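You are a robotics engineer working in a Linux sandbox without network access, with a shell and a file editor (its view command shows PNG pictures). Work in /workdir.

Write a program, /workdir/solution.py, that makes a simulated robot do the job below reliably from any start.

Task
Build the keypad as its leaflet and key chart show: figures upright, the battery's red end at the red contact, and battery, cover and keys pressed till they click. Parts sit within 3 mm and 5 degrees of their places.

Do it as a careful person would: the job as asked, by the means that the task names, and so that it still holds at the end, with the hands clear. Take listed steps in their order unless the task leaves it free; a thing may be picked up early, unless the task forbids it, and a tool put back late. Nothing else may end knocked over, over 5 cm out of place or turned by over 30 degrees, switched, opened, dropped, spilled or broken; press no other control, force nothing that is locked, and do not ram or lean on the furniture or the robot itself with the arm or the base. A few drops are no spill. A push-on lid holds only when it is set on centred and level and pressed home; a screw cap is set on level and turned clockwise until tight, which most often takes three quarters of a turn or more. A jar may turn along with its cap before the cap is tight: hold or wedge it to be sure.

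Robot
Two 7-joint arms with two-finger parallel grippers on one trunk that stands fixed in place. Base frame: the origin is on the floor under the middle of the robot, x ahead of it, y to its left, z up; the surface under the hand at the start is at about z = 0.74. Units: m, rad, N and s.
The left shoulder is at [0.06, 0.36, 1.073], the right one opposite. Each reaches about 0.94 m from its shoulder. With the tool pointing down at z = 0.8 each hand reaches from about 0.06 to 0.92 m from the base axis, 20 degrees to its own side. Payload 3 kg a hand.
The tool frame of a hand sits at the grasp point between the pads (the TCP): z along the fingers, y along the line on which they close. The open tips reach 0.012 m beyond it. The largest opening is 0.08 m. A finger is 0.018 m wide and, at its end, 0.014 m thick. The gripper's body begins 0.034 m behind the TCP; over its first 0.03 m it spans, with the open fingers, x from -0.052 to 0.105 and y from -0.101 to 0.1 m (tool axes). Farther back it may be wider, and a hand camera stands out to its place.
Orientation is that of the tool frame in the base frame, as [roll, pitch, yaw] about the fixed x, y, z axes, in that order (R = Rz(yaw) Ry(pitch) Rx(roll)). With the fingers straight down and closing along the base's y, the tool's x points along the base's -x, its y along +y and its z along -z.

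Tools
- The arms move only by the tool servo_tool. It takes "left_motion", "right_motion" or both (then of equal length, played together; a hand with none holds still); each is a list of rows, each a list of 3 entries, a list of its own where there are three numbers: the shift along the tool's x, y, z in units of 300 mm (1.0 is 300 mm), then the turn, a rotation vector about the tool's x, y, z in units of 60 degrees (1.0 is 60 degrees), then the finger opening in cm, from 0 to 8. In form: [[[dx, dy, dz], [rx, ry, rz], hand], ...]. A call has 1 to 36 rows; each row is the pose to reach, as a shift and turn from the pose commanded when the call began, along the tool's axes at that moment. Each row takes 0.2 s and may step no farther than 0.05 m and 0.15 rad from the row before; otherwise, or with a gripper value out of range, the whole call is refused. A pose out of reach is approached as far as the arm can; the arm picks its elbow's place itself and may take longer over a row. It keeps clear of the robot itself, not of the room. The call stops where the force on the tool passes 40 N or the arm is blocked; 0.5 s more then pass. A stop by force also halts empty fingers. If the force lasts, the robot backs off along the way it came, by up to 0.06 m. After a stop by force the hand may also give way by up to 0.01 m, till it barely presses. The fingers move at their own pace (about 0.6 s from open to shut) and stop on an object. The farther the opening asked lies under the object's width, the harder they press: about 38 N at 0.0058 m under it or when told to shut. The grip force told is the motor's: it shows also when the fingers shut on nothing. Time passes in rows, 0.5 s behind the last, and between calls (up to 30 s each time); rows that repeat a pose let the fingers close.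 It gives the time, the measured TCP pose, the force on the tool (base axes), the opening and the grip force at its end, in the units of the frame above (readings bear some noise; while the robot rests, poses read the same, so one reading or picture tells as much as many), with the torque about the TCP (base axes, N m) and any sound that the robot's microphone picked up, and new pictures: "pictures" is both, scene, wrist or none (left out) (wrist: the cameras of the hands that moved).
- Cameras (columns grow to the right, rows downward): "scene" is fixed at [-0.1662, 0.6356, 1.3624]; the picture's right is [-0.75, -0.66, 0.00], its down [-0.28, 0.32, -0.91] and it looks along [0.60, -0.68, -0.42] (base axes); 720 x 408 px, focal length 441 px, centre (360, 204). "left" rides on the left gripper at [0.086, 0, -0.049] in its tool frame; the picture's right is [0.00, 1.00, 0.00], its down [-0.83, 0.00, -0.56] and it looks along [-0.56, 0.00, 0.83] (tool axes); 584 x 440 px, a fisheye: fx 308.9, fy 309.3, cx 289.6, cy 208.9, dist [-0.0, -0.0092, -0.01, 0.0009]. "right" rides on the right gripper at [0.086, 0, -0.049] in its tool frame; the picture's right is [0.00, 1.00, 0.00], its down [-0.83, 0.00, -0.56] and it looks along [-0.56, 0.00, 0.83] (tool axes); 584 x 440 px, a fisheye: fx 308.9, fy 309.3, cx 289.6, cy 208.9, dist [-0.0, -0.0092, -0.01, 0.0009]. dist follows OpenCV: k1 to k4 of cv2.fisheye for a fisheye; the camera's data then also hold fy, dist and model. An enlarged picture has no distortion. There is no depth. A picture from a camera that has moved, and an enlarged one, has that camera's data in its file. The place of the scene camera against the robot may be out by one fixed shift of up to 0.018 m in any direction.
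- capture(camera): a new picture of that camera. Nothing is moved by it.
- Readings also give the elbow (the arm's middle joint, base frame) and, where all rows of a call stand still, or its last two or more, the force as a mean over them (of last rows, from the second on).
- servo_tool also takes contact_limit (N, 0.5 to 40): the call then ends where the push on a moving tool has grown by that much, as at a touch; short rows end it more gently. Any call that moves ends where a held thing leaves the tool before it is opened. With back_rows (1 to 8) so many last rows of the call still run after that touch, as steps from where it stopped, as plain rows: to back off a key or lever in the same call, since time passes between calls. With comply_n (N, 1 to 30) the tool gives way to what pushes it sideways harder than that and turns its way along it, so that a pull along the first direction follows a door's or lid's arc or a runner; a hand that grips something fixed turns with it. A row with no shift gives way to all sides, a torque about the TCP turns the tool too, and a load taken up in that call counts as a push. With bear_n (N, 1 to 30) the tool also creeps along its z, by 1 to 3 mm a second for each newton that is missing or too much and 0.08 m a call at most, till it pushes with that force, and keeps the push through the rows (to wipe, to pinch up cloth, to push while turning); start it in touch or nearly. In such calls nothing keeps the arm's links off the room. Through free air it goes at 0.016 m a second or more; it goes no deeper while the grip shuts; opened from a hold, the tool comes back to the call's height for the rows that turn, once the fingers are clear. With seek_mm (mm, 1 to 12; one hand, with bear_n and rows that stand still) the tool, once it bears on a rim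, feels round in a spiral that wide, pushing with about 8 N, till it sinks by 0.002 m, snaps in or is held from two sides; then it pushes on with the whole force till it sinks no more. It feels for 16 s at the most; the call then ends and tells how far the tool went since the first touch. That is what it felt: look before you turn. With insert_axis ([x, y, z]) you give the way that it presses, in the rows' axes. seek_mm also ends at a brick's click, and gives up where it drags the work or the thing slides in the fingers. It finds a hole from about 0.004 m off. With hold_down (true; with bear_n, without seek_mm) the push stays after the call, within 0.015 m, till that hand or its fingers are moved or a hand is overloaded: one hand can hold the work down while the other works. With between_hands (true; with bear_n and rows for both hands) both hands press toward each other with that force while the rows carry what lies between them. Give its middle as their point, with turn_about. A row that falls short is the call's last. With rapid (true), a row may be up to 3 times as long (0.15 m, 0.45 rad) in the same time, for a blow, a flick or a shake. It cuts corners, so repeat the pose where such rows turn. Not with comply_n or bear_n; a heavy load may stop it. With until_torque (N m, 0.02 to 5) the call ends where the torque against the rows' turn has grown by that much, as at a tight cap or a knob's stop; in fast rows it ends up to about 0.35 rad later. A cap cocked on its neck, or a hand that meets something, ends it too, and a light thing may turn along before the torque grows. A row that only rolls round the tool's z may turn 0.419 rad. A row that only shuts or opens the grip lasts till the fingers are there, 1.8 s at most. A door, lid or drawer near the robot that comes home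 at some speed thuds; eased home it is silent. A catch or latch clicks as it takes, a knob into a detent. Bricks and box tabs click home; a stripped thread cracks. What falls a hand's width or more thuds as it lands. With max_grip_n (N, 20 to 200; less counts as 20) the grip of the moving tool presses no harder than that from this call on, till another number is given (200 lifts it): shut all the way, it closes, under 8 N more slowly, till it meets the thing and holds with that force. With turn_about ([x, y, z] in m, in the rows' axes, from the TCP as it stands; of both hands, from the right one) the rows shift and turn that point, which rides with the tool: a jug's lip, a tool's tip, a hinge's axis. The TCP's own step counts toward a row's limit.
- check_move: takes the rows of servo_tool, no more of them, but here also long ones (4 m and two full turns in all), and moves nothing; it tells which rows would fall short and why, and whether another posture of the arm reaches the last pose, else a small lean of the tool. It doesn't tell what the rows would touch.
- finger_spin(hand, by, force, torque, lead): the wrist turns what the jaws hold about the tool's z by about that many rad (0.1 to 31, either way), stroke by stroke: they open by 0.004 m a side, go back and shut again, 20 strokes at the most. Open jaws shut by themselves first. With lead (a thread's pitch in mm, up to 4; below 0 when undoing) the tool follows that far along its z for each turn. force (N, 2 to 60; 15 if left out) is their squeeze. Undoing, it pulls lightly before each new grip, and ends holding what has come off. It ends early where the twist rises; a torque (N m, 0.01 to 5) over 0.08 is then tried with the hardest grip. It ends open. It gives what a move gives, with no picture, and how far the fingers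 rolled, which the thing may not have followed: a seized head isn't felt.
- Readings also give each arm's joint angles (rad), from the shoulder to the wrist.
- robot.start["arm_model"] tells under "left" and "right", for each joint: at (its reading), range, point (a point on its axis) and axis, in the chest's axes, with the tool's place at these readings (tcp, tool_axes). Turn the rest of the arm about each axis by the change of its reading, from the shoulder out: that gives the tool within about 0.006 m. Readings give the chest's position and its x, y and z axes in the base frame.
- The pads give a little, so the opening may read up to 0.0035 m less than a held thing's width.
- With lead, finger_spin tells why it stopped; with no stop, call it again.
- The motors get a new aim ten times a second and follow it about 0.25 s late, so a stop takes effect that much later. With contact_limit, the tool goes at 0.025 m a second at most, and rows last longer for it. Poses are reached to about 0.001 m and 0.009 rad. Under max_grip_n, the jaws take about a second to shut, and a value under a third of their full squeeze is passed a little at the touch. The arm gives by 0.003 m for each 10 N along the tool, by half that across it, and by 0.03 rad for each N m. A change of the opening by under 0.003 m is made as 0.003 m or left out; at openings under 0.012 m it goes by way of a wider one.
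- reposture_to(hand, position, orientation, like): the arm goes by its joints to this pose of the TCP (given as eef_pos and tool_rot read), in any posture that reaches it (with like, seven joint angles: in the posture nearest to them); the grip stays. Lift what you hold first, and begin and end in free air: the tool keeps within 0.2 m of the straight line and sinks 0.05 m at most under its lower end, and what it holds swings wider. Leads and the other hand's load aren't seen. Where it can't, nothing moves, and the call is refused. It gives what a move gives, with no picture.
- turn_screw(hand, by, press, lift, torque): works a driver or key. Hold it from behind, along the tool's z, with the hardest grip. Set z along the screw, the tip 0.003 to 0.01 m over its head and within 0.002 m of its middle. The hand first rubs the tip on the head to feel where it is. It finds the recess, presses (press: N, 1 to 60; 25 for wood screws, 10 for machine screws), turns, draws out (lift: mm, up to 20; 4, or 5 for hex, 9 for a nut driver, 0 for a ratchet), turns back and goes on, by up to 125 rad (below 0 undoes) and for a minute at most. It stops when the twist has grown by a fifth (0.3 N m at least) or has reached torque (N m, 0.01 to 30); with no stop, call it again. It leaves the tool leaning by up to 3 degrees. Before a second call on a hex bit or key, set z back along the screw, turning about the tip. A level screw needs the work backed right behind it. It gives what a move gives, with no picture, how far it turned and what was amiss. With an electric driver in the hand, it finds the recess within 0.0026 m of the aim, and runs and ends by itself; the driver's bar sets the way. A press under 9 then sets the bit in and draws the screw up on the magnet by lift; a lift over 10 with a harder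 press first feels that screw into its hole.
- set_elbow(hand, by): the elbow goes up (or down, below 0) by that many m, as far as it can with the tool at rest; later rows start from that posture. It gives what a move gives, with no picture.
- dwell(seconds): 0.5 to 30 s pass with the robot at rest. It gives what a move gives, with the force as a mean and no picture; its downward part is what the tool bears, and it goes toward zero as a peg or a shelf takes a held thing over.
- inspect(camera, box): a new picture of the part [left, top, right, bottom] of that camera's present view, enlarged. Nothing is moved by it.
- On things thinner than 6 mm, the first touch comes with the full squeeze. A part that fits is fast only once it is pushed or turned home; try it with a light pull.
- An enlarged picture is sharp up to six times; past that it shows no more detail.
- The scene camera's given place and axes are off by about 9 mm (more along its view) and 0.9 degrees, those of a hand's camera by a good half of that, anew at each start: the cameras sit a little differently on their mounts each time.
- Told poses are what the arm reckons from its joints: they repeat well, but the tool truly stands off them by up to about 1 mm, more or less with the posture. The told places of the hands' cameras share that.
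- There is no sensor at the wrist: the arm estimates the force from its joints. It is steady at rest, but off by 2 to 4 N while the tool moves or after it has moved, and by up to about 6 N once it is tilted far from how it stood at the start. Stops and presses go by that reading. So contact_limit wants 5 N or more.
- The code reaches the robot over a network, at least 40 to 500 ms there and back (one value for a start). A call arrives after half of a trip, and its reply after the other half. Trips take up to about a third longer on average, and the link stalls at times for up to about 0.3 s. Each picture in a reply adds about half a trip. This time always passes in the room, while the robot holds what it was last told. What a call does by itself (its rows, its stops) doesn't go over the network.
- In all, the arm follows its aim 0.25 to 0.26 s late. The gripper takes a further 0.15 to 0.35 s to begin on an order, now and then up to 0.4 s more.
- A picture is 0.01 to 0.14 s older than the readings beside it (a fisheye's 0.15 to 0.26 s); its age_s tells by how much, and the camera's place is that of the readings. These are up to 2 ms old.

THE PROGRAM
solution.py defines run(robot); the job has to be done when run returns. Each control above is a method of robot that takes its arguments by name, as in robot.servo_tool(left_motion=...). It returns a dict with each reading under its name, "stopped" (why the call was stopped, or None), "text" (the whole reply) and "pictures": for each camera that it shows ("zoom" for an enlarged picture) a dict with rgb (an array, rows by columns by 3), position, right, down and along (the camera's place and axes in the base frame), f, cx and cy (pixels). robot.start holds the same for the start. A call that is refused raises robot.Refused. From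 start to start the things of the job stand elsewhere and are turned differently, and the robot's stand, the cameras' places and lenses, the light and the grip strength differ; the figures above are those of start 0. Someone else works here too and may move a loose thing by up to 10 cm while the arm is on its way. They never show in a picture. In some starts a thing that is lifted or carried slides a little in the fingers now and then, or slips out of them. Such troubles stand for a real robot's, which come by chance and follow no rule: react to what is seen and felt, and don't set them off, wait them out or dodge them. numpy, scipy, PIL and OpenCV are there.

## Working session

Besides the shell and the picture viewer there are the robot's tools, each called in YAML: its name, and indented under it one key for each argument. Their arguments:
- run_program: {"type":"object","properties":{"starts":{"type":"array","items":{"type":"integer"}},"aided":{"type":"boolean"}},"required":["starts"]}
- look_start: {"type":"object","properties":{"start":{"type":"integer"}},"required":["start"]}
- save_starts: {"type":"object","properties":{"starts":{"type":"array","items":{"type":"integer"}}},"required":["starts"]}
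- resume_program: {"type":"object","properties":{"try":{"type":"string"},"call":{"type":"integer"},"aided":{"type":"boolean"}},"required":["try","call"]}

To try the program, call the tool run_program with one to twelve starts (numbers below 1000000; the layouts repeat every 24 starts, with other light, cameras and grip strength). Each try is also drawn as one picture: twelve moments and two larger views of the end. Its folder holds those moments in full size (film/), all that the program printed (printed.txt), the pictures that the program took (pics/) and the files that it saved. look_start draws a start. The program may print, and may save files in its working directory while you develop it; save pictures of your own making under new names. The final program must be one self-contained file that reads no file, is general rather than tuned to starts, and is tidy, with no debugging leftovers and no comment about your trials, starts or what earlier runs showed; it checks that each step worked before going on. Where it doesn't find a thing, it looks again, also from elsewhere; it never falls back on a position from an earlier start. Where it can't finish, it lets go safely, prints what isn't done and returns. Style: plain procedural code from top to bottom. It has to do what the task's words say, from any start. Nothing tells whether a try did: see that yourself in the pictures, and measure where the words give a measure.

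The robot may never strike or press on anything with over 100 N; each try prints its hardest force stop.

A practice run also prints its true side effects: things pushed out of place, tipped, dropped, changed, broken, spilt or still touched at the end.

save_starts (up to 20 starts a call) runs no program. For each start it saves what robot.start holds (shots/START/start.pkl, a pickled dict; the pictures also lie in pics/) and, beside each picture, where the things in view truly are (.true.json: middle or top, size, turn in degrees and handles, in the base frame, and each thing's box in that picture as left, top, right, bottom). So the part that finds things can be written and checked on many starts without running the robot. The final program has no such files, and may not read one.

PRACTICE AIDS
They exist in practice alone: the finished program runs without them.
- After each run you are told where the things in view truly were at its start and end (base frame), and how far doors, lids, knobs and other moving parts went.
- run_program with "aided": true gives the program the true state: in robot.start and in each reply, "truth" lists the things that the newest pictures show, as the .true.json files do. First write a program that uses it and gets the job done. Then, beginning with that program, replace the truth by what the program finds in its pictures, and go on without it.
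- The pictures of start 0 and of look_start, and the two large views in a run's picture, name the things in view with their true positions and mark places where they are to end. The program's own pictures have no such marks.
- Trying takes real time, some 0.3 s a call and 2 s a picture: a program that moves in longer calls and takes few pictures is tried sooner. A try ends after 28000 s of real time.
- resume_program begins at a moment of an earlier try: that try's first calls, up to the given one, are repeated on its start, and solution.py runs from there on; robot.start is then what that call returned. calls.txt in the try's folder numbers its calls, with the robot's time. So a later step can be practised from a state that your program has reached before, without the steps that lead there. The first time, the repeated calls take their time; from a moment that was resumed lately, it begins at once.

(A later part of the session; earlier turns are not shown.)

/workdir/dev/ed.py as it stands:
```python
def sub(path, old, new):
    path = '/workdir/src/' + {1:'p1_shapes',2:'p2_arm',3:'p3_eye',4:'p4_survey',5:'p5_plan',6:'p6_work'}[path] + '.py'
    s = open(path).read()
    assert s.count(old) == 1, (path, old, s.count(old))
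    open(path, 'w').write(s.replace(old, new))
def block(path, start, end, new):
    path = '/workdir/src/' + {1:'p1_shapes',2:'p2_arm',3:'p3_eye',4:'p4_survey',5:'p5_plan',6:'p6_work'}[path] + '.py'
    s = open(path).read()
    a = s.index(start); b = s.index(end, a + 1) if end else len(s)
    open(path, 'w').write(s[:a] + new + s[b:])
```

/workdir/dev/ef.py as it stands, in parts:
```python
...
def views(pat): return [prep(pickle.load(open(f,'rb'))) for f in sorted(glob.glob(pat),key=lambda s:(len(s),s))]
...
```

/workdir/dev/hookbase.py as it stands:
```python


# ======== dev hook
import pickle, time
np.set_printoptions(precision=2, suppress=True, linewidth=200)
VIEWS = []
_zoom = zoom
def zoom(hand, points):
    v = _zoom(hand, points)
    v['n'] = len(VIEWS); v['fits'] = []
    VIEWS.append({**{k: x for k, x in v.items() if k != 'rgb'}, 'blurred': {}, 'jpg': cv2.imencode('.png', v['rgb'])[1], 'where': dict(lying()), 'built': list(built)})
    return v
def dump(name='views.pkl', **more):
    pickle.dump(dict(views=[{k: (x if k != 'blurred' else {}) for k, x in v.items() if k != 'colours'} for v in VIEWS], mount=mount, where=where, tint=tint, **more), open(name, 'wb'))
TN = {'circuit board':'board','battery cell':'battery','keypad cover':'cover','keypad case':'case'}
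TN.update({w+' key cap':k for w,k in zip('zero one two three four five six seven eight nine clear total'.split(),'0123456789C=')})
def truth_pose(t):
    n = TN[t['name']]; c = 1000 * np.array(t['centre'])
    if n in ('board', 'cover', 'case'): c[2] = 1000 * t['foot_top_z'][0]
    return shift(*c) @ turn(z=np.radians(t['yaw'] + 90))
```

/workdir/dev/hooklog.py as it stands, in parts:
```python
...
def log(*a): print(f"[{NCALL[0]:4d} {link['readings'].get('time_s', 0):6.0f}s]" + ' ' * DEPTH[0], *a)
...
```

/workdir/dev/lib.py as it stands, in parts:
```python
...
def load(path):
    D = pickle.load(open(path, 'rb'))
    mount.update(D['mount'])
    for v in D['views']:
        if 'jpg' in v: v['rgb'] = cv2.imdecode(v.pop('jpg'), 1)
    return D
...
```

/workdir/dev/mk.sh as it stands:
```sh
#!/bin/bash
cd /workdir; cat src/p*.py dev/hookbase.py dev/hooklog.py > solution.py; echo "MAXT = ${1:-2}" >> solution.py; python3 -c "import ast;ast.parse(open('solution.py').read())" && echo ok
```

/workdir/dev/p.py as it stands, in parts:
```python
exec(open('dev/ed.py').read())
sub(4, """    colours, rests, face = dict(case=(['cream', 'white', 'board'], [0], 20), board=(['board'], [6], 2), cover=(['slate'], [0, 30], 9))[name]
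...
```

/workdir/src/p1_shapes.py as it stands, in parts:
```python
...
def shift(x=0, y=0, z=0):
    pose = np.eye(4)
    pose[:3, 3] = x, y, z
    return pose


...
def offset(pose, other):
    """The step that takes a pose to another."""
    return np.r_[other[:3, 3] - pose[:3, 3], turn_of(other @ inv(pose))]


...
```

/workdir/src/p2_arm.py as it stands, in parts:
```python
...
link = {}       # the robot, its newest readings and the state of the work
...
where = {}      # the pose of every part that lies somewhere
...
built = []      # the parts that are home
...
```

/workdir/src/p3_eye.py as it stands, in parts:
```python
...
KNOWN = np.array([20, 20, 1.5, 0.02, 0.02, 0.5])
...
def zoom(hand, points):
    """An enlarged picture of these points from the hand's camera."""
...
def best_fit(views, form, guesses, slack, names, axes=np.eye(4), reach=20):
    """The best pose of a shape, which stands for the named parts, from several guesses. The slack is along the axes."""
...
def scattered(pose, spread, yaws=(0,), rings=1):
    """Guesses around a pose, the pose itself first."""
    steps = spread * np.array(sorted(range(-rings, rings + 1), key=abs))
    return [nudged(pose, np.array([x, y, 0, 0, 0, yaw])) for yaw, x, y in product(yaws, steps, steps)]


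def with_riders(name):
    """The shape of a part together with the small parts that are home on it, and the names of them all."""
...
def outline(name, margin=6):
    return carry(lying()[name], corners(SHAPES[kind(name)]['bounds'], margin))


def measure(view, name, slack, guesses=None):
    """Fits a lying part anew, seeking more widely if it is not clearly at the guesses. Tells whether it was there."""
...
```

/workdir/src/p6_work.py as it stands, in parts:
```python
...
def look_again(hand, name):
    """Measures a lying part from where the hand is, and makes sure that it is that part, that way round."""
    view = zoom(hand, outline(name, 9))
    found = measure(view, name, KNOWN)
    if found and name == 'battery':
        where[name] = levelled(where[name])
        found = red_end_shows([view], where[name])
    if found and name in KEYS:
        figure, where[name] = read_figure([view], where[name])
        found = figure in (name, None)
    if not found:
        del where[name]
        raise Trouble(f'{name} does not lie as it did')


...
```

```bash
cd /workdir; cat > dev/t50.py <<'EOF'
exec(open('/workdir/dev/lib.py').read())
import re
np.set_printoptions(precision=1, suppress=True)
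for d in sorted(glob.glob('/workdir/runs/045*')) + sorted(glob.glob('/workdir/runs/040*'))[:6]:
    L = [l for l in open(d + '/log.txt') if re.search(r'look_again \(\w+, cover\)', l)]
    D = load(d + '/views.pkl')
    link['readings'] = {}
    for l in L:
        n = int(re.search(r' v(\d+)err', l).group(1)); err = np.array(re.search(r'err \[([^]]*)\]', l).group(1).split(), float)
        v = D['views'][n]
        out = []
        for off in ((0, 0), (31, 0), (0, 27), (-29, 2)):
            where.clear(); where.update(v['where']); built[:] = v['built']
            if abs(err[0]) > 20 and off != (0, 0): continue
            where['cover'] = P0 = v['fits'][-1][1] @ shift(*off)
            t = time.time()
            g = [P0 @ shift(x, y) for x, y in product((0, 31, -31), (0, 27, -27))]
            form, names = with_riders('cover')
            p0, s0 = best_fit([v], form, scattered(P0, 3), KNOWN, names, reach=18)
            p1, s1 = best_fit([v], form, g, KNOWN, names, reach=18)
            out.append(f"{off}: old {s0:.2f} new {s1:.2f} {offset(v['fits'][-1][1], p1)[:2]}")
        print(d[-12:], n, err, ' | '.join(out), flush=True)
    del D
EOF
python3 dev/t50.py
```

```text
045_start103 47 [ 0.4 -0.6  1.1] (0, 0): old 0.77 new 0.77 [-0.  0.] | (31, 0): old 0.58 new 0.77 [-0.  0.] | (0, 27): old 0.49 new 0.77 [-0.  0.] | (-29, 2): old 0.71 new 0.77 [-0. -0.]
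045_start112 44 [0.1 0.  0.8] (0, 0): old 0.77 new 0.77 [0. 0.] | (31, 0): old 0.60 new 0.77 [0. 0.] | (0, 27): old 0.49 new 0.77 [0. 0.] | (-29, 2): old 0.65 new 0.76 [0. 0.]
045_start113 45 [-0.4  0.2  0.1] (0, 0): old 0.74 new 0.74 [-0. -0.] | (31, 0): old 0.56 new 0.74 [-0. -0.] | (0, 27): old 0.47 new 0.74 [-0. -0.] | (-29, 2): old 0.61 new 0.74 [-0. -0.]
045_start114 49 [ 0.1 -0.2  0.4] (0, 0): old 0.71 new 0.71 [0. 0.] | (31, 0): old 0.54 new 0.71 [0. 0.] | (0, 27): old 0.45 new 0.71 [0. 0.] | (-29, 2): old 0.56 new 0.71 [ 0. -0.]
045_start115 47 [ 0.6 -0.7  1.4] (0, 0): old 0.80 new 0.80 [-0. -0.] | (31, 0): old 0.59 new 0.80 [-0. -0.] | (0, 27): old 0.49 new 0.80 [-0. -0.] | (-29, 2): old 0.74 new 0.80 [-0. -0.]
045_start116 55 [0.1 0.8 0.8] (0, 0): old 0.80 new 0.79 [-0.  0.] | (31, 0): old 0.58 new 0.79 [-0.  0.] | (0, 27): old 0.48 new 0.79 [-0.  0.] | (-29, 2): old 0.56 new 0.79 [-0. -0.]
045_start117 43 [-30.8   0.1   0.1] (0, 0): old 0.50 new 0.71 [31.1  0. ]
045_start117 48 [-30.1   0.3   2.6] (0, 0): old 0.60 new 0.86 [30.9  0.1]
045_start117 58 [-30.3   0.5   2.5] (0, 0): old 0.60 new 0.87 [30.9  0.3]
045_start117 62 [-31.1   0.4   2.4] (0, 0): old 0.65 new 0.83 [31.   0.1]
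045_start117 84 [-0.1  3.2 22.9] (0, 0): old 0.70 new 0.69 [-0.  0.] | (31, 0): old 0.51 new 0.69 [-0.  0.] | (0, 27): old 0.48 new 0.69 [-0.  0.] | (-29, 2): old 0.49 new 0.69 [-0.  0.]
045_start118 46 [-0.3 -0.5  0.6] (0, 0): old 0.76 new 0.75 [0. 0.] | (31, 0): old 0.56 new 0.75 [0. 0.] | (0, 27): old 0.50 new 0.75 [0. 0.] | (-29, 2): old 0.60 new 0.75 [0. 0.]
045_start119 42 [ 0.2 -0.1  1.2] (0, 0): old 0.75 new 0.74 [0. 0.] | (31, 0): old 0.58 new 0.74 [0. 0.] | (0, 27): old 0.47 new 0.74 [0. 0.] | (-29, 2): old 0.60 new 0.74 [-0.  0.]
045_start120 47 [ 0.1 -0.8  0.4] (0, 0): old 0.76 new 0.75 [-0.  0.] | (31, 0): old 0.57 new 0.75 [-0.  0.] | (0, 27): old 0.48 new 0.75 [-0.  0.] | (-29, 2): old 0.61 new 0.76 [-0.  0.]
045_start121 46 [0.1 0.  0.3] (0, 0): old 0.69 new 0.68 [ 0. -0.] | (31, 0): old 0.54 new 0.68 [ 0. -0.] | (0, 27): old 0.38 new 0.68 [ 0. -0.] | (-29, 2): old 0.54 new 0.68 [0. 0.]
045_start122 51 [-0.9  0.4  0.1] (0, 0): old 0.84 new 0.83 [0. 0.] | (31, 0): old 0.60 new 0.83 [0. 0.] | (0, 27): old 0.46 new 0.83 [0. 0.] | (-29, 2): old 0.76 new 0.84 [0. 0.]
040_start100 46 [ 0.  -0.3  0.3] (0, 0): old 0.71 new 0.71 [-0. -0.] | (31, 0): old 0.50 new 0.71 [-0. -0.] | (0, 27): old 0.46 new 0.71 [-0. -0.] | (-29, 2): old 0.52 new 0.71 [-0. -0.]
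040_start100 53 [-0.1 -0.   0.4] (0, 0): old 0.77 new 0.77 [-0.  0.] | (31, 0): old 0.58 new 0.77 [-0.  0.] | (0, 27): old 0.49 new 0.77 [-0.  0.] | (-29, 2): old 0.56 new 0.77 [-0.  0.]
040_start100 57 [-0.   0.1  0.5] (0, 0): old 0.77 new 0.77 [-0.  0.] | (31, 0): old 0.61 new 0.77 [-0.  0.] | (0, 27): old 0.51 new 0.77 [-0.  0.] | (-29, 2): old 0.54 new 0.77 [-0.  0.]
040_start101 60 [0.2 0.3 0.5] (0, 0): old 0.81 new 0.80 [0. 0.] | (31, 0): old 0.60 new 0.80 [0. 0.] | (0, 27): old 0.47 new 0.80 [0. 0.] | (-29, 2): old 0.73 new 0.81 [0. 0.]
040_start101 72 [0.  0.2 0.7] (0, 0): old 0.71 new 0.71 [0. 0.] | (31, 0): old 0.56 new 0.71 [0. 0.] | (0, 27): old 0.49 new 0.71 [0. 0.] | (-29, 2): old 0.55 new 0.71 [0. 0.]
040_start102 43 [-0.6  0.   0.3] (0, 0): old 0.69 new 0.69 [0. 0.] | (31, 0): old 0.51 new 0.69 [0. 0.] | (0, 27): old 0.48 new 0.69 [0. 0.] | (-29, 2): old 0.49 new 0.68 [ 0. -0.]
040_start104 44 [-0.  -0.4  0.6] (0, 0): old 0.75 new 0.74 [-0.  0.] | (31, 0): old 0.58 new 0.74 [-0.  0.] | (0, 27): old 0.48 new 0.74 [-0.  0.] | (-29, 2): old 0.68 new 0.75 [-0.  0.]
040_start105 44 [-0.4 -0.8  1.3] (0, 0): old 0.74 new 0.74 [0. 0.] | (31, 0): old 0.56 new 0.74 [0. 0.] | (0, 27): old 0.45 new 0.74 [0. 0.] | (-29, 2): old 0.56 new 0.73 [0. 0.]
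```

```bash
cd /workdir; python3 - <<'EOF'
exec(open('dev/ed.py').read())
sub(6, """    view = zoom(hand, outline(name, 9))
    found = measure(view, name, KNOWN)
""", """    view, guesses = zoom(hand, outline(name, 9)), None
    if name == 'cover':     # its stems look alike, so it could pass for unmoved when it lies a row or a column off
        guesses = [where[name] @ shift(x, y) for x, y in product((0, 31, -31), (0, 27, -27))]
    found = measure(view, name, KNOWN, guesses)
""")
EOF
awk 'length > 120' src/*.py; cat src/p5*.py; dev/mk.sh 8
```

```text
# -------------------------------------------------------------------------------- choosing a grip
# A hold tells the hand, the tool's pose in the part's frame as it comes (approach) and once the pads have turned
# the part square to them (grip), the width gripped, the opening to come with, and its cost.

LET_GO = dict(board=1, battery=0, cover=1.5, key=6.8)       # how high over its seat a part may be let go

# The grips to try: the steepest line to close along, the tool's leans, its skews against the part's faces, how far in
# the tips reach, and the clearances: between pad and part, beside the hand and under it, with their cost.
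PLAIN = dict(slope=0.42, leans=np.arange(-6, 7) * 0.147, skews=(0,), reaches=(8,),
             clearances=((5, 4, 1.8, 0), (3.5, 2.5, 1.8, 0.6), (2.2, 1, 1.8, 1.5), (8, 2.5, 1.8, 2)))
AWKWARD = dict(slope=0.6, leans=np.arange(-30, 31) * 0.03, skews=np.arange(-5, 6) * 0.15, reaches=(8, 2.5),
               clearances=((4, 3, 1.8, 0), (2.5, 1, 1.2, 1), (2.5, 1, -0.7, 2.5)))


def facing(closing, lean):
    """The tool turned to close along this direction, pointing down but for a lean about it."""
    down = unit(closing[2] * closing - (0, 0, 1))
    pose = np.eye(4)
    pose[:3, :3] = np.c_[np.cross(closing, down), closing, down]
    return pose @ turn(y=lean)


def tip_at(point, attitude):
    """The tool in this attitude with the lowest edge of its fingertips on the point."""
    edge = np.array([-8 * np.clip(20 * attitude[2, 0], -1, 1), 0, TIP])
    return shift(*point - attitude[:3, :3] @ edge) @ attitude


def grips(name, search):
    """Ways to grip a lying part: a cost, the depth of grip, the width gripped, the tool's pose, and the grip."""
    pose, form = where[name], SHAPES[kind(name)]
    for (box, axes, depths, cost), skew in product(form['handles'], search['skews']):
        points, surface = carry(pose, corners(box)), carry(pose, form['skin'])
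        middle, half = points.mean(axis=0), np.ptp(corners(box), axis=0)[abs(pose[2, :3]).argmax()] / 2
        squared = shift(*middle) @ turn(z=skew) @ shift(*-middle) @ pose
        for way in (sign * squared[:3, 'xyz'.index(axis)] for axis in axes for sign in (1, -1)):
            if abs(way[2]) > search['slope'] or skew and np.ptp(points @ way) > 35:
                continue
            between = surface[abs((surface - middle) @ np.cross(way, (0, 0, 1))) < 15] if skew else points
            for lean in search['leans']:
                attitude = facing(way, lean)
                for (rank, depth), reach in product(enumerate(depths), search['reaches']):
                    tip = middle + reach * attitude[:3, 2] * (1, 1, 0) + (0, 0, half - depth + 9 * abs(attitude[2, 0]))
                    goal = shift(*tip - way * ((tip - middle) @ way) - TIP * attitude[:3, 2]) @ attitude
                    extra = abs(lean) + 2 * abs(way[2]) + 0.15 * rank + abs(skew) + (8 - reach) * (0.1 + abs(skew))
                    yield cost + extra, depth, np.ptp(between @ way), goal, inv(squared) @ goal


def holds(name, price=lambda hand, grip, depth: 3 - depth / 4, search=PLAIN):
    """The holds that a hand can take without touching anything, cheapest first, counting the price of what follows."""
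    options, chance = [], np.random.default_rng(link['troubles'])
    whims = {hand: min(link['troubles'], 3) * 0.4 * chance.normal(size=(3, 3)) for hand in HANDS}
    for (cost, depth, width, pose, grip), hand in product(grips(name, search), HANDS):
        cost += strain(hand, pose)
        if cost < np.inf:
            cost += price(hand, grip, depth) + 0.2 * (tool(hand)[0, 3] < tool(OTHER[hand])[0, 3])
            options.append((cost + (whims[hand] * pose[:3, :3]).sum(), hand, pose, grip, width))
    reliefs = {margin: relief(margin, where, low=bottom(name, where[name])) for _, margin, _, _ in search['clearances']}
    tries = sorted(product(options, search['clearances']), key=lambda pair: pair[0][0] + pair[1][3])
    for (cost, hand, pose, grip, width), (gap, margin, room, extra) in tries:
        span, approach = width + 2 * gap, inv(where[name]) @ pose
        if cost < np.inf and span < 80 and headroom(pose, hand_skin(span), reliefs[margin]) > room:
            yield dict(hand=hand, approach=approach, grip=grip, width=width, opening=span, cost=cost + extra)


def room_at_seat(name, grip, width, heights):
    """How much lower than it must the hand could still go when it lets the part go onto its seat."""
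    points = np.vstack([hand_skin(width), hand_skin(width + 5)])
    return headroom(shift(z=LET_GO[kind(name)]) @ seat(name) @ grip, points, heights)


def all_but(name):
    return {other: pose for other, pose in where.items() if other != name}


def plan_direct(name):
    """A hold with which a hand can take the part straight to its seat and leave a view of it, or None."""
    def price(hand, grip, depth):
        pose = seat(name) @ grip
        eye = (pose @ mount[hand])[2, 3] - pose[2, 3]
        if depth < 4 or (pose[1, 2] * SIDE[hand] > 0.2 if name in BIG else eye < (30 if name == 'battery' else 5)):
            return np.inf
        return strain(hand, pose) + (0 if name in BIG else max(0, 40 - eye) / 25)

    if kind(name) == 'key' and where[name][2, 2] < 0.98:
        return None
    heights = relief(2, all_but(name))
    for hold in holds(name, price):
        if room_at_seat(name, hold['grip'], hold['width'], heights) > 0.9:
            return hold
    return None


def at_its_turn(name, question):
    """The answer to a question about a part, supposing the parts before it were home."""
    now = dict(where)
    for earlier in PARTS[:PARTS.index(name)]:
        where[earlier] = seat(earlier)
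    answer = question(name)
    where.clear()
    where.update(now)
    return answer


def free_places(name):
    """Places on the mat with room for the part.

    The best are in reach of both hands, have room for the fingers too, and spare the part a way across the keypad.
    """
    ground = relief(0, all_but(name), low=0)[::CELL, ::CELL]
    room = CELL * ndimage.distance_transform_edt(abs(ground - bench['level']) < 2)[::8, ::8]
    spare, places = room - SHAPES[kind(name)]['bounds'][1:4:2].min(), GRID[::8, ::8]
    across = within('case', where['case'], np.linspace(lying()[name][:2, 3], places, 20), 8).any(axis=0)
    cost = norm(places - (650, 0), axis=2) / 150 - np.minimum(spare, 50) / 15 + 1.5 * across
    return places[spare > 10][np.argsort(cost[spare > 10])[:60]]


def plan_aside(name, options):
    """Of these holds, one to put the part down with, as upright as may be, and the tool's pose for that; or None."""
    turns = []
    for hold, lean in product(options, np.arange(-18, 19) * 0.05):
        part = facing(np.array([0, 1.0, 0]), lean) @ inv(hold['grip'])
        rest, angle = fallen(name, part)
        part = shift(*-part[:2, 3], bench['level'] + 1 - bottom(name, part)) @ part
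        if angle < (0.6 if kind(name) == 'key' else 0.2):
            if carry(part @ hold['grip'], hand_skin(hold['opening']))[:, 2].min() > bench['level'] + 2:
                turns.append((hold['cost'] + 6 * (1 - rest[2, 2]) + 3 * angle, hold, part))
    heights, places, before, checks = relief(5, all_but(name)), free_places(name), where.get(name), 0
    for _, hold, part in sorted(turns, key=lambda option: option[0])[:60]:
        for place, yaw in product(places, sorted(np.arange(-6, 6) * PI / 6, key=abs)):
            goal = shift(*place) @ turn(z=yaw) @ part
            pose = goal @ hold['grip']
            if (strain(hold['hand'], pose) < 0.5 and headroom(goal, SHAPES[kind(name)]['skin'], heights) > 0
                    and headroom(pose, hand_skin(hold['opening']), heights) > 1.8):
                if before is None or name not in PARTS or fallen(name, goal)[0][2, 2] < 0.9 or checks > 25:
                    return hold, pose
                where[name], checks = fallen(name, goal)[0], checks + 1
                direct, where[name] = at_its_turn(name, plan_direct), before
                if direct:
                    return hold, pose
    return None


def plan_drag(name):
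    """An open hand's pose with one fingertip on top of a part, and a clear way to draw it toward the bench's front.

    Ways along the line of the jaws are best, since across it a leaning fingertip slides off.
    """
    points, heights, spread = carry(where[name], SHAPES[kind(name)]['skin']), relief(2, all_but(name)), hand_skin(80)
    crest = points[points[:, 2] > points[:, 2].max() - 3]
    middle, nearest, options = crest.mean(axis=0), crest[crest[:, 0] < crest[:, 0].min() + 9].mean(axis=0), []
    ways = [length * turn(z=yaw)[:3, 0] for length in (15, 30, 45) for yaw in np.arange(24) * PI / 12]
    ways = [way for way in ways if all(headroom(shift(*way * k / 4), points, heights) > -5 for k in (1, 2, 3, 4))]
    for hand, yaw, lean in product(HANDS, np.arange(36) * PI / 18, np.arange(-13, 14) * 0.08):
        for (extra, top), side in product(enumerate((middle, nearest)), (-47, 47)):
            pose, aim = tip_at(top, facing(turn(z=yaw)[:3, 1], lean)) @ shift(y=side), (500, 300 * SIDE[hand])
            cost = strain(hand, pose) + abs(lean) + extra + variation() * side / 20
            for way in ways if cost < np.inf and headroom(pose, spread, heights) > 2 else ():
                askew = 1 - abs(unit(way) @ pose[:3, 1])
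                options.append((cost + norm((middle + way)[:2] - aim) / 15 + 5 * askew, hand, pose, way))
    for _, hand, pose, way in sorted(options, key=lambda option: option[0]):
        path = [shift(*way * k / 4) @ pose for k in (4, 3, 2, 1)]
        if strain(hand, path[0]) < np.inf and all(headroom(step, spread, heights) > 2 for step in path):
            return hand, pose, way
    raise Trouble(f'no way to get at {name}')


def plan_press(name, point):
    """A hand and a pose with its shut fingertips on this point of a part."""
    options, heights = [], relief(2, where)
    for hand, yaw, lean in product(HANDS, np.arange(4) * PI / 2, PLAIN['leans']):
        pose = tip_at(carry(where[name], point), facing((seat(name) @ turn(z=yaw))[:3, 1], lean))
        swing = abs(yaw_of(hand, pose)[0] - yaw_of(hand, tool(hand))[0])
        cost = 3 * abs(lean) + strain(hand, pose) + 0.1 * swing + 0.5 * (tool(hand)[0, 3] < tool(OTHER[hand])[0, 3])
        if cost < np.inf and headroom(pose, hand_skin(0), heights) > -3:
            options.append((cost, hand, pose))
    if not options:
        raise Trouble(f'no hand can press on {name}')
    return min(options, key=lambda option: option[0])[1:]
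ok
```

run_program:
  starts: [117,123,124,125,126,127,128,129]
  aided: true

```text
start 117: the program ran to its end; ended at 864 s after 527 calls; force stops 0; side effects: none; picture: runs/046_start117/film.png
truly, at the start (base frame, m): circuit board middle [0.816, 0.175, 0.77], turned -90.0 degrees; battery cell middle [0.816, 0.29, 0.756], turned -41.0 degrees; keypad cover middle [0.815, -0.165, 0.76], turned -90.0 degrees; seven key cap middle [0.877, 0.252, 0.756], turned -153.0 degrees; eight key cap middle [0.62, -0.109, 0.756], turned -39.0 degrees; nine key cap middle [0.615, -0.297, 0.756], turned 85.0 degrees; four key cap middle [0.765, -0.25, 0.756], turned -70.0 degrees; five key cap middle [0.616, 0.042, 0.756], turned -120.0 degrees; six key cap middle [0.655, -0.223, 0.756], turned 175.0 degrees; one key cap middle [0.632, 0.319, 0.756], turned 177.0 degrees; two key cap middle [0.73, -0.077, 0.756], turned -40.0 degrees; three key cap middle [0.615, -0.181, 0.756], turned 41.0 degrees; zero key cap middle [0.576, 0.051, 0.756], turned 139.0 degrees; clear key cap middle [0.611, 0.117, 0.756], turned 130.0 degrees; total key cap middle [0.889, 0.104, 0.756], turned -162.0 degrees; peg middle [0.62, 0.37, 0.746], turned -6.0 degrees
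truly, at the end (base frame, m): circuit board middle [0.742, 0.004, 0.771], turned -90.0 degrees; battery cell middle [0.753, 0.004, 0.77], turned -90.0 degrees; keypad cover middle [0.74, 0.005, 0.79], turned -90.0 degrees; seven key cap middle [0.765, 0.032, 0.798], turned -91.0 degrees; eight key cap middle [0.764, 0.005, 0.798], turned -91.0 degrees; nine key cap middle [0.765, -0.022, 0.799], turned -90.0 degrees; four key cap middle [0.734, 0.032, 0.799], turned -90.0 degrees; five key cap middle [0.733, 0.005, 0.798], turned -91.0 degrees; six key cap middle [0.734, -0.022, 0.799], turned -90.0 degrees; one key cap middle [0.703, 0.032, 0.798], turned -90.0 degrees; two key cap middle [0.702, 0.005, 0.798], turned -91.0 degrees; three key cap middle [0.702, -0.022, 0.798], turned -89.0 degrees; zero key cap middle [0.672, 0.032, 0.798], turned -90.0 degrees; clear key cap middle [0.671, 0.005, 0.798], turned -90.0 degrees; total key cap middle [0.671, -0.022, 0.798], turned -90.0 degrees; peg middle [0.62, 0.435, 0.746], turned 8.0 degrees
[ 358    617s]     SLID 6 [-0.64 -0.1   0.35] tilt 4 open 18.9 seen [-0.09  0.07  0.09]
The keypad is built.
built 16 real 759 views 104 {'servo': (420, 572), 'inspe': (104, 106), 'set_e': (3, 3)} swivel 57 cpu 58

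start 123: the program ran to its end; ended at 1243 s after 657 calls; force stops 0; side effects: none; picture: runs/046_start123/film.png
truly, at the start (base frame, m): circuit board middle [0.816, 0.225, 0.77], turned -90.0 degrees; battery cell middle [0.826, 0.355, 0.756], turned 35.0 degrees; keypad cover middle [0.815, -0.115, 0.76], turned -90.0 degrees; seven key cap middle [0.583, 0.165, 0.756], turned -8.0 degrees; eight key cap middle [0.826, -0.035, 0.756], turned 123.0 degrees; nine key cap middle [0.753, -0.221, 0.756], turned 68.0 degrees; four key cap middle [0.583, -0.214, 0.756], turned 21.0 degrees; five key cap middle [0.73, 0.331, 0.756], turned 178.0 degrees; six key cap middle [0.671, -0.067, 0.756], turned -135.0 degrees; one key cap middle [0.682, 0.289, 0.756], turned 79.0 degrees; two key cap middle [0.588, 0.122, 0.756], turned 49.0 degrees; three key cap middle [0.584, 0.059, 0.756], turned 104.0 degrees; zero key cap middle [0.616, -0.097, 0.756], turned -163.0 degrees; clear key cap middle [0.82, 0.302, 0.756], turned -105.0 degrees; total key cap middle [0.866, 0.101, 0.756], turned -165.0 degrees; peg middle [0.62, -0.32, 0.746], turned 5.0 degrees
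truly, at the end (base frame, m): circuit board middle [0.741, 0.054, 0.771], turned -90.0 degrees; battery cell middle [0.753, 0.054, 0.77], turned -90.0 degrees; keypad cover middle [0.74, 0.055, 0.79], turned -90.0 degrees; seven key cap middle [0.764, 0.082, 0.798], turned -89.0 degrees; eight key cap middle [0.764, 0.055, 0.798], turned -89.0 degrees; nine key cap middle [0.764, 0.028, 0.798], turned -90.0 degrees; four key cap middle [0.733, 0.082, 0.798], turned -90.0 degrees; five key cap middle [0.733, 0.055, 0.799], turned -89.0 degrees; six key cap middle [0.733, 0.028, 0.798], turned -90.0 degrees; one key cap middle [0.702, 0.082, 0.798], turned -90.0 degrees; two key cap middle [0.702, 0.055, 0.798], turned -90.0 degrees; three key cap middle [0.702, 0.028, 0.798], turned -88.0 degrees; zero key cap middle [0.671, 0.082, 0.798], turned -90.0 degrees; clear key cap middle [0.671, 0.055, 0.798], turned -90.0 degrees; total key cap middle [0.671, 0.028, 0.798], turned -90.0 degrees; peg middle [0.62, 0.42, 0.746], turned -6.0 degrees
[ 132    370s]     SLID board [ 3.13  0.52 10.62] tilt 4 open 53.3 seen [1.89 1.67 6.79]
[ 136    374s]     SLID board [0.75 0.6  6.47] tilt 0 open 53.3 seen [2.   1.64 6.75]
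[ 260    593s]    !! 8 does not lie as it did sc [0.0, 0.01] v73
[ 312    706s]  !! 8 slipped out of the left hand sc [] v86
The keypad is built.
built 16 real 1036 views 147 {'servo': (501, 719), 'inspe': (147, 142), 'set_e': (9, 7)} swivel 48 cpu 141

start 124: the program ran to its end; ended at 1140 s after 626 calls; force stops 0; side effects: none; picture: runs/046_start124/film.png
truly, at the start (base frame, m): circuit board middle [0.816, 0.175, 0.77], turned -90.0 degrees; battery cell middle [0.583, 0.343, 0.752], turned 60.0 degrees; keypad cover middle [0.815, -0.165, 0.76], turned -90.0 degrees; seven key cap middle [0.568, 0.167, 0.756], turned -55.0 degrees; eight key cap middle [0.653, -0.126, 0.756], turned -2.0 degrees; nine key cap middle [0.572, -0.177, 0.756], turned 91.0 degrees; four key cap middle [0.583, -0.12, 0.756], turned -64.0 degrees; five key cap middle [0.871, 0.085, 0.756], turned 60.0 degrees; six key cap middle [0.747, -0.268, 0.756], turned 133.0 degrees; one key cap middle [0.765, 0.105, 0.756], turned -6.0 degrees; two key cap middle [0.576, -0.083, 0.756], turned -170.0 degrees; three key cap middle [0.873, -0.066, 0.756], turned -109.0 degrees; zero key cap middle [0.658, -0.091, 0.756], turned 80.0 degrees; clear key cap middle [0.729, 0.284, 0.756], turned 147.0 degrees; total key cap middle [0.606, -0.006, 0.756], turned -67.0 degrees; peg middle [0.62, 0.37, 0.746], turned -6.0 degrees
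truly, at the end (base frame, m): circuit board middle [0.742, 0.005, 0.771], turned -90.0 degrees; battery cell middle [0.753, 0.005, 0.771], turned -90.0 degrees; keypad cover middle [0.74, 0.005, 0.79], turned -90.0 degrees; seven key cap middle [0.765, 0.032, 0.799], turned -90.0 degrees; eight key cap middle [0.764, 0.005, 0.798], turned -90.0 degrees; nine key cap middle [0.764, -0.022, 0.798], turned -89.0 degrees; four key cap middle [0.733, 0.032, 0.798], turned -90.0 degrees; five key cap middle [0.733, 0.005, 0.798], turned -90.0 degrees; six key cap middle [0.733, -0.022, 0.798], turned -91.0 degrees; one key cap middle [0.702, 0.032, 0.798], turned -91.0 degrees; two key cap middle [0.702, 0.005, 0.798], turned -90.0 degrees; three key cap middle [0.702, -0.022, 0.798], turned -90.0 degrees; zero key cap middle [0.671, 0.032, 0.798], turned -90.0 degrees; clear key cap middle [0.671, 0.005, 0.798], turned -90.0 degrees; total key cap middle [0.671, -0.022, 0.798], turned -89.0 degrees; peg middle [0.62, 0.435, 0.746], turned 8.0 degrees
[ 206    431s]  !! the fingers did not shut on 7 sc [] v52
[ 243    516s]     SLID 7 [ 0.12 -0.01  2.73] tilt 0 open 18.9 seen [0.33 0.3  1.88]
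[ 504    919s]  !! 0 slipped out of the right hand sc [] v105
The keypad is built.
built 16 real 918 views 131 {'servo': (488, 689), 'inspe': (131, 133), 'set_e': (7, 7)} swivel 50 cpu 75

start 125: the program ran to its end; ended at 939 s after 551 calls; force stops 0; side effects: none; picture: runs/046_start125/film.png
truly, at the start (base frame, m): circuit board middle [0.816, 0.125, 0.77], turned -90.0 degrees; battery cell middle [0.67, 0.13, 0.756], turned 101.0 degrees; keypad cover middle [0.834, -0.214, 0.76], turned -105.0 degrees; seven key cap middle [0.625, -0.092, 0.756], turned 20.0 degrees; eight key cap middle [0.596, -0.046, 0.756], turned 55.0 degrees; nine key cap middle [0.717, 0.037, 0.756], turned 116.0 degrees; four key cap middle [0.708, -0.185, 0.756], turned 135.0 degrees; five key cap middle [0.825, 0.237, 0.756], turned -103.0 degrees; six key cap middle [0.823, -0.335, 0.756], turned -98.0 degrees; one key cap middle [0.657, -0.131, 0.756], turned -169.0 degrees; two key cap middle [0.593, 0.099, 0.756], turned 46.0 degrees; three key cap middle [0.587, -0.33, 0.756], turned -29.0 degrees; zero key cap middle [0.866, -0.084, 0.756], turned 141.0 degrees; clear key cap middle [0.653, 0.253, 0.756], turned -23.0 degrees; total key cap middle [0.629, 0.069, 0.756], turned 95.0 degrees; peg middle [0.62, -0.42, 0.746], turned 5.0 degrees
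truly, at the end (base frame, m): circuit board middle [0.741, -0.045, 0.771], turned -90.0 degrees; battery cell middle [0.753, -0.045, 0.771], turned -90.0 degrees; keypad cover middle [0.74, -0.045, 0.79], turned -90.0 degrees; seven key cap middle [0.764, -0.018, 0.798], turned -90.0 degrees; eight key cap middle [0.764, -0.045, 0.798], turned -90.0 degrees; nine key cap middle [0.764, -0.072, 0.798], turned -90.0 degrees; four key cap middle [0.733, -0.018, 0.798], turned -91.0 degrees; five key cap middle [0.733, -0.045, 0.798], turned -90.0 degrees; six key cap middle [0.733, -0.072, 0.798], turned -90.0 degrees; one key cap middle [0.702, -0.018, 0.798], turned -90.0 degrees; two key cap middle [0.702, -0.045, 0.798], turned -92.0 degrees; three key cap middle [0.702, -0.072, 0.798], turned -90.0 degrees; zero key cap middle [0.671, -0.018, 0.798], turned -90.0 degrees; clear key cap middle [0.671, -0.045, 0.798], turned -91.0 degrees; total key cap middle [0.671, -0.072, 0.798], turned -90.0 degrees; peg middle [0.62, -0.42, 0.746], turned 5.0 degrees
The keypad is built.
built 16 real 802 views 109 {'servo': (435, 603), 'inspe': (109, 115), 'set_e': (7, 6)} swivel 46 cpu 57

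start 126: the program ran to its end; ended at 1232 s after 636 calls; force stops 0; side effects: none; picture: runs/046_start126/film.png
truly, at the start (base frame, m): circuit board middle [0.866, 0.325, 0.77], turned -90.0 degrees; battery cell middle [0.903, 0.427, 0.756], turned 145.0 degrees; keypad cover middle [0.863, -0.033, 0.76], turned -22.0 degrees; seven key cap middle [0.618, 0.372, 0.756], turned 133.0 degrees; eight key cap middle [0.617, 0.157, 0.756], turned -169.0 degrees; nine key cap middle [0.704, 0.058, 0.756], turned 101.0 degrees; four key cap middle [0.721, -0.06, 0.756], turned 164.0 degrees; five key cap middle [0.665, 0.271, 0.756], turned 90.0 degrees; six key cap middle [0.617, -0.119, 0.756], turned -15.0 degrees; one key cap middle [0.632, 0.331, 0.756], turned 4.0 degrees; two key cap middle [0.757, 0.412, 0.756], turned 100.0 degrees; three key cap middle [0.642, 0.022, 0.756], turned 148.0 degrees; zero key cap middle [0.618, 0.066, 0.756], turned -12.0 degrees; clear key cap middle [0.806, 0.4, 0.756], turned -149.0 degrees; total key cap middle [0.714, 0.34, 0.756], turned -45.0 degrees; peg middle [0.67, -0.22, 0.746], turned 5.0 degrees
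truly, at the end (base frame, m): circuit board middle [0.792, 0.154, 0.771], turned -90.0 degrees; battery cell middle [0.803, 0.154, 0.77], turned -89.0 degrees; keypad cover middle [0.791, 0.155, 0.79], turned -90.0 degrees; seven key cap middle [0.814, 0.182, 0.798], turned -89.0 degrees; eight key cap middle [0.815, 0.155, 0.798], turned -90.0 degrees; nine key cap middle [0.815, 0.128, 0.798], turned -90.0 degrees; four key cap middle [0.783, 0.181, 0.798], turned -90.0 degrees; five key cap middle [0.784, 0.154, 0.798], turned -89.0 degrees; six key cap middle [0.784, 0.127, 0.798], turned -89.0 degrees; one key cap middle [0.752, 0.181, 0.798], turned -92.0 degrees; two key cap middle [0.753, 0.154, 0.798], turned -90.0 degrees; three key cap middle [0.753, 0.127, 0.798], turned -90.0 degrees; zero key cap middle [0.721, 0.181, 0.798], turned -91.0 degrees; clear key cap middle [0.722, 0.154, 0.798], turned -90.0 degrees; total key cap middle [0.722, 0.127, 0.798], turned -90.0 degrees; peg middle [0.67, 0.52, 0.746], turned -6.0 degrees
[  93    221s]     SLID board [ 2.97 -0.62  8.81] tilt 4 open 53.4 seen [ 0.75 -0.19  3.91]
[ 101    231s]     SLID board [ 1.3  -0.76  5.37] tilt 1 open 53.4 seen [0.54 0.06 4.4 ]
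[ 309    598s]  !! 5 slipped out of the left hand sc [] v69
[ 477    953s]  !! 2 slipped out of the left hand sc [] v104
The keypad is built.
built 16 real 965 views 137 {'servo': (490, 700), 'inspe': (137, 139), 'set_e': (9, 8)} swivel 54 cpu 94

start 127: the program ran to its end; ended at 1047 s after 523 calls; force stops 0; side effects: none; picture: runs/046_start127/film.png
truly, at the start (base frame, m): circuit board middle [0.816, 0.225, 0.77], turned -90.0 degrees; battery cell middle [0.899, 0.299, 0.756], turned -157.0 degrees; keypad cover middle [0.846, -0.146, 0.76], turned -14.0 degrees; seven key cap middle [0.569, 0.22, 0.756], turned 92.0 degrees; eight key cap middle [0.632, -0.258, 0.756], turned 82.0 degrees; nine key cap middle [0.745, -0.151, 0.756], turned -77.0 degrees; four key cap middle [0.602, 0.031, 0.756], turned -52.0 degrees; five key cap middle [0.628, 0.251, 0.756], turned -132.0 degrees; six key cap middle [0.612, -0.161, 0.756], turned -50.0 degrees; one key cap middle [0.919, 0.149, 0.756], turned -140.0 degrees; two key cap middle [0.66, 0.31, 0.756], turned -21.0 degrees; three key cap middle [0.683, -0.034, 0.756], turned 37.0 degrees; zero key cap middle [0.599, -0.214, 0.756], turned 53.0 degrees; clear key cap middle [0.57, 0.106, 0.756], turned -81.0 degrees; total key cap middle [0.675, 0.133, 0.756], turned 104.0 degrees; peg middle [0.62, 0.42, 0.746], turned -6.0 degrees
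truly, at the end (base frame, m): circuit board middle [0.742, 0.054, 0.771], turned -90.0 degrees; battery cell middle [0.753, 0.054, 0.77], turned -90.0 degrees; keypad cover middle [0.741, 0.055, 0.79], turned -90.0 degrees; seven key cap middle [0.765, 0.082, 0.798], turned -90.0 degrees; eight key cap middle [0.765, 0.055, 0.798], turned -90.0 degrees; nine key cap middle [0.765, 0.028, 0.798], turned -90.0 degrees; four key cap middle [0.734, 0.082, 0.799], turned -89.0 degrees; five key cap middle [0.734, 0.055, 0.798], turned -90.0 degrees; six key cap middle [0.733, 0.028, 0.799], turned -90.0 degrees; one key cap middle [0.703, 0.082, 0.798], turned -90.0 degrees; two key cap middle [0.703, 0.055, 0.798], turned -89.0 degrees; three key cap middle [0.703, 0.028, 0.798], turned -90.0 degrees; zero key cap middle [0.672, 0.082, 0.798], turned -90.0 degrees; clear key cap middle [0.672, 0.055, 0.798], turned -90.0 degrees; total key cap middle [0.672, 0.028, 0.798], turned -89.0 degrees; peg middle [0.62, 0.42, 0.746], turned -6.0 degrees
The keypad is built.
built 16 real 816 views 103 {'servo': (417, 619), 'inspe': (103, 113), 'set_e': (3, 3)} swivel 94 cpu 57

start 128: the program ran to its end; ended at 892 s after 509 calls; force stops 0; side effects: none; picture: runs/046_start128/film.png
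truly, at the start (base frame, m): circuit board middle [0.816, 0.275, 0.77], turned -90.0 degrees; battery cell middle [0.58, 0.171, 0.756], turned -29.0 degrees; keypad cover middle [0.819, -0.044, 0.76], turned -77.0 degrees; seven key cap middle [0.632, 0.24, 0.756], turned 94.0 degrees; eight key cap middle [0.603, -0.128, 0.756], turned 105.0 degrees; nine key cap middle [0.693, 0.191, 0.756], turned -61.0 degrees; four key cap middle [0.704, -0.136, 0.756], turned -175.0 degrees; five key cap middle [0.776, 0.193, 0.756], turned -91.0 degrees; six key cap middle [0.643, -0.153, 0.756], turned -152.0 degrees; one key cap middle [0.827, 0.197, 0.756], turned 47.0 degrees; two key cap middle [0.811, 0.376, 0.756], turned -88.0 degrees; three key cap middle [0.571, -0.08, 0.756], turned 55.0 degrees; zero key cap middle [0.807, -0.154, 0.756], turned -157.0 degrees; clear key cap middle [0.565, 0.256, 0.756], turned 26.0 degrees; total key cap middle [0.592, 0.319, 0.756], turned -33.0 degrees; peg middle [0.62, -0.27, 0.746], turned 5.0 degrees
truly, at the end (base frame, m): circuit board middle [0.742, 0.104, 0.771], turned -90.0 degrees; battery cell middle [0.753, 0.104, 0.77], turned -90.0 degrees; keypad cover middle [0.74, 0.105, 0.79], turned -90.0 degrees; seven key cap middle [0.764, 0.132, 0.798], turned -90.0 degrees; eight key cap middle [0.764, 0.105, 0.798], turned -90.0 degrees; nine key cap middle [0.764, 0.078, 0.798], turned -90.0 degrees; four key cap middle [0.733, 0.132, 0.798], turned -90.0 degrees; five key cap middle [0.733, 0.105, 0.798], turned -90.0 degrees; six key cap middle [0.733, 0.078, 0.798], turned -90.0 degrees; one key cap middle [0.702, 0.132, 0.798], turned -90.0 degrees; two key cap middle [0.702, 0.105, 0.798], turned -90.0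 degrees; three key cap middle [0.702, 0.078, 0.798], turned -90.0 degrees; zero key cap middle [0.671, 0.132, 0.798], turned -90.0 degrees; clear key cap middle [0.671, 0.105, 0.798], turned -92.0 degrees; total key cap middle [0.671, 0.078, 0.798], turned -90.0 degrees; peg middle [0.62, 0.47, 0.746], turned -6.0 degrees
The keypad is built.
built 16 real 734 views 103 {'servo': (403, 544), 'inspe': (103, 111), 'set_e': (3, 3)} swivel 34 cpu 50

start 129: the program ran to its end; ended at 900 s after 554 calls; force stops 0; side effects: none; picture: runs/046_start129/film.png
truly, at the start (base frame, m): circuit board middle [0.816, 0.325, 0.77], turned -90.0 degrees; battery cell middle [0.621, 0.262, 0.756], turned -154.0 degrees; keypad cover middle [0.792, -0.034, 0.76], turned 7.0 degrees; seven key cap middle [0.919, 0.261, 0.756], turned -178.0 degrees; eight key cap middle [0.681, 0.295, 0.756], turned -111.0 degrees; nine key cap middle [0.667, 0.067, 0.756], turned -6.0 degrees; four key cap middle [0.573, 0.02, 0.756], turned 43.0 degrees; five key cap middle [0.664, 0.412, 0.756], turned -96.0 degrees; six key cap middle [0.625, -0.044, 0.756], turned -34.0 degrees; one key cap middle [0.749, 0.409, 0.756], turned 157.0 degrees; two key cap middle [0.567, 0.353, 0.756], turned -111.0 degrees; three key cap middle [0.599, -0.151, 0.756], turned 12.0 degrees; zero key cap middle [0.572, -0.088, 0.756], turned -82.0 degrees; clear key cap middle [0.867, 0.451, 0.756], turned 48.0 degrees; total key cap middle [0.802, 0.232, 0.756], turned 151.0 degrees; peg middle [0.62, -0.22, 0.746], turned 5.0 degrees
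truly, at the end (base frame, m): circuit board middle [0.742, 0.154, 0.771], turned -90.0 degrees; battery cell middle [0.753, 0.154, 0.771], turned -90.0 degrees; keypad cover middle [0.74, 0.155, 0.79], turned -90.0 degrees; seven key cap middle [0.764, 0.182, 0.798], turned -90.0 degrees; eight key cap middle [0.764, 0.155, 0.798], turned -90.0 degrees; nine key cap middle [0.764, 0.128, 0.798], turned -90.0 degrees; four key cap middle [0.733, 0.182, 0.798], turned -90.0 degrees; five key cap middle [0.733, 0.155, 0.798], turned -90.0 degrees; six key cap middle [0.733, 0.128, 0.798], turned -90.0 degrees; one key cap middle [0.702, 0.182, 0.798], turned -90.0 degrees; two key cap middle [0.702, 0.155, 0.798], turned -90.0 degrees; three key cap middle [0.702, 0.128, 0.798], turned -90.0 degrees; zero key cap middle [0.671, 0.182, 0.798], turned -90.0 degrees; clear key cap middle [0.671, 0.155, 0.798], turned -90.0 degrees; total key cap middle [0.671, 0.128, 0.798], turned -90.0 degrees; peg middle [0.62, 0.52, 0.746], turned -6.0 degrees
[ 250    457s]     SLID 9 [-0.58  0.8  -0.03] tilt 4 open 19.2 seen [-0.02 -0.09 -0.03]
[ 364    607s]  !! the fingers did not shut on 1 sc [] v78
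The keypad is built.
built 16 real 753 views 117 {'servo': (430, 548), 'inspe': (117, 112), 'set_e': (7, 7)} swivel 40 cpu 64
```

```bash
cd /workdir; cat src/p*.py > solution.py; cp -r src dev/src_final1; python3 - <<'EOF'
import ast, re
s = open('solution.py').read(); t = ast.parse(s)
names = [n.id for n in ast.walk(t) if isinstance(n, ast.Name) and isinstance(n.ctx, ast.Load)] + [n.attr for n in ast.walk(t) if isinstance(n, ast.Attribute)]
defs = [n.name for n in t.body if isinstance(n, (ast.FunctionDef, ast.ClassDef))] + [x.id for n in t.body if isinstance(n, ast.Assign) for g in n.targets for x in ast.walk(g) if isinstance(x, ast.Name) and isinstance(x.ctx, ast.Store)]
print('unused:', [d for d in defs if d not in names]); print('dups:', {d for d in defs if defs.count(d) > 1})
print(len(s.splitlines()), max(map(len, s.splitlines())), re.findall(r'truth|open\(|pickle|imwrite', s))
EOF
md5sum solution.py
```

```text
unused: ['run']
dups: set()
1642 120 []
e377f5764892c5047432d76152860a2a  solution.py
```

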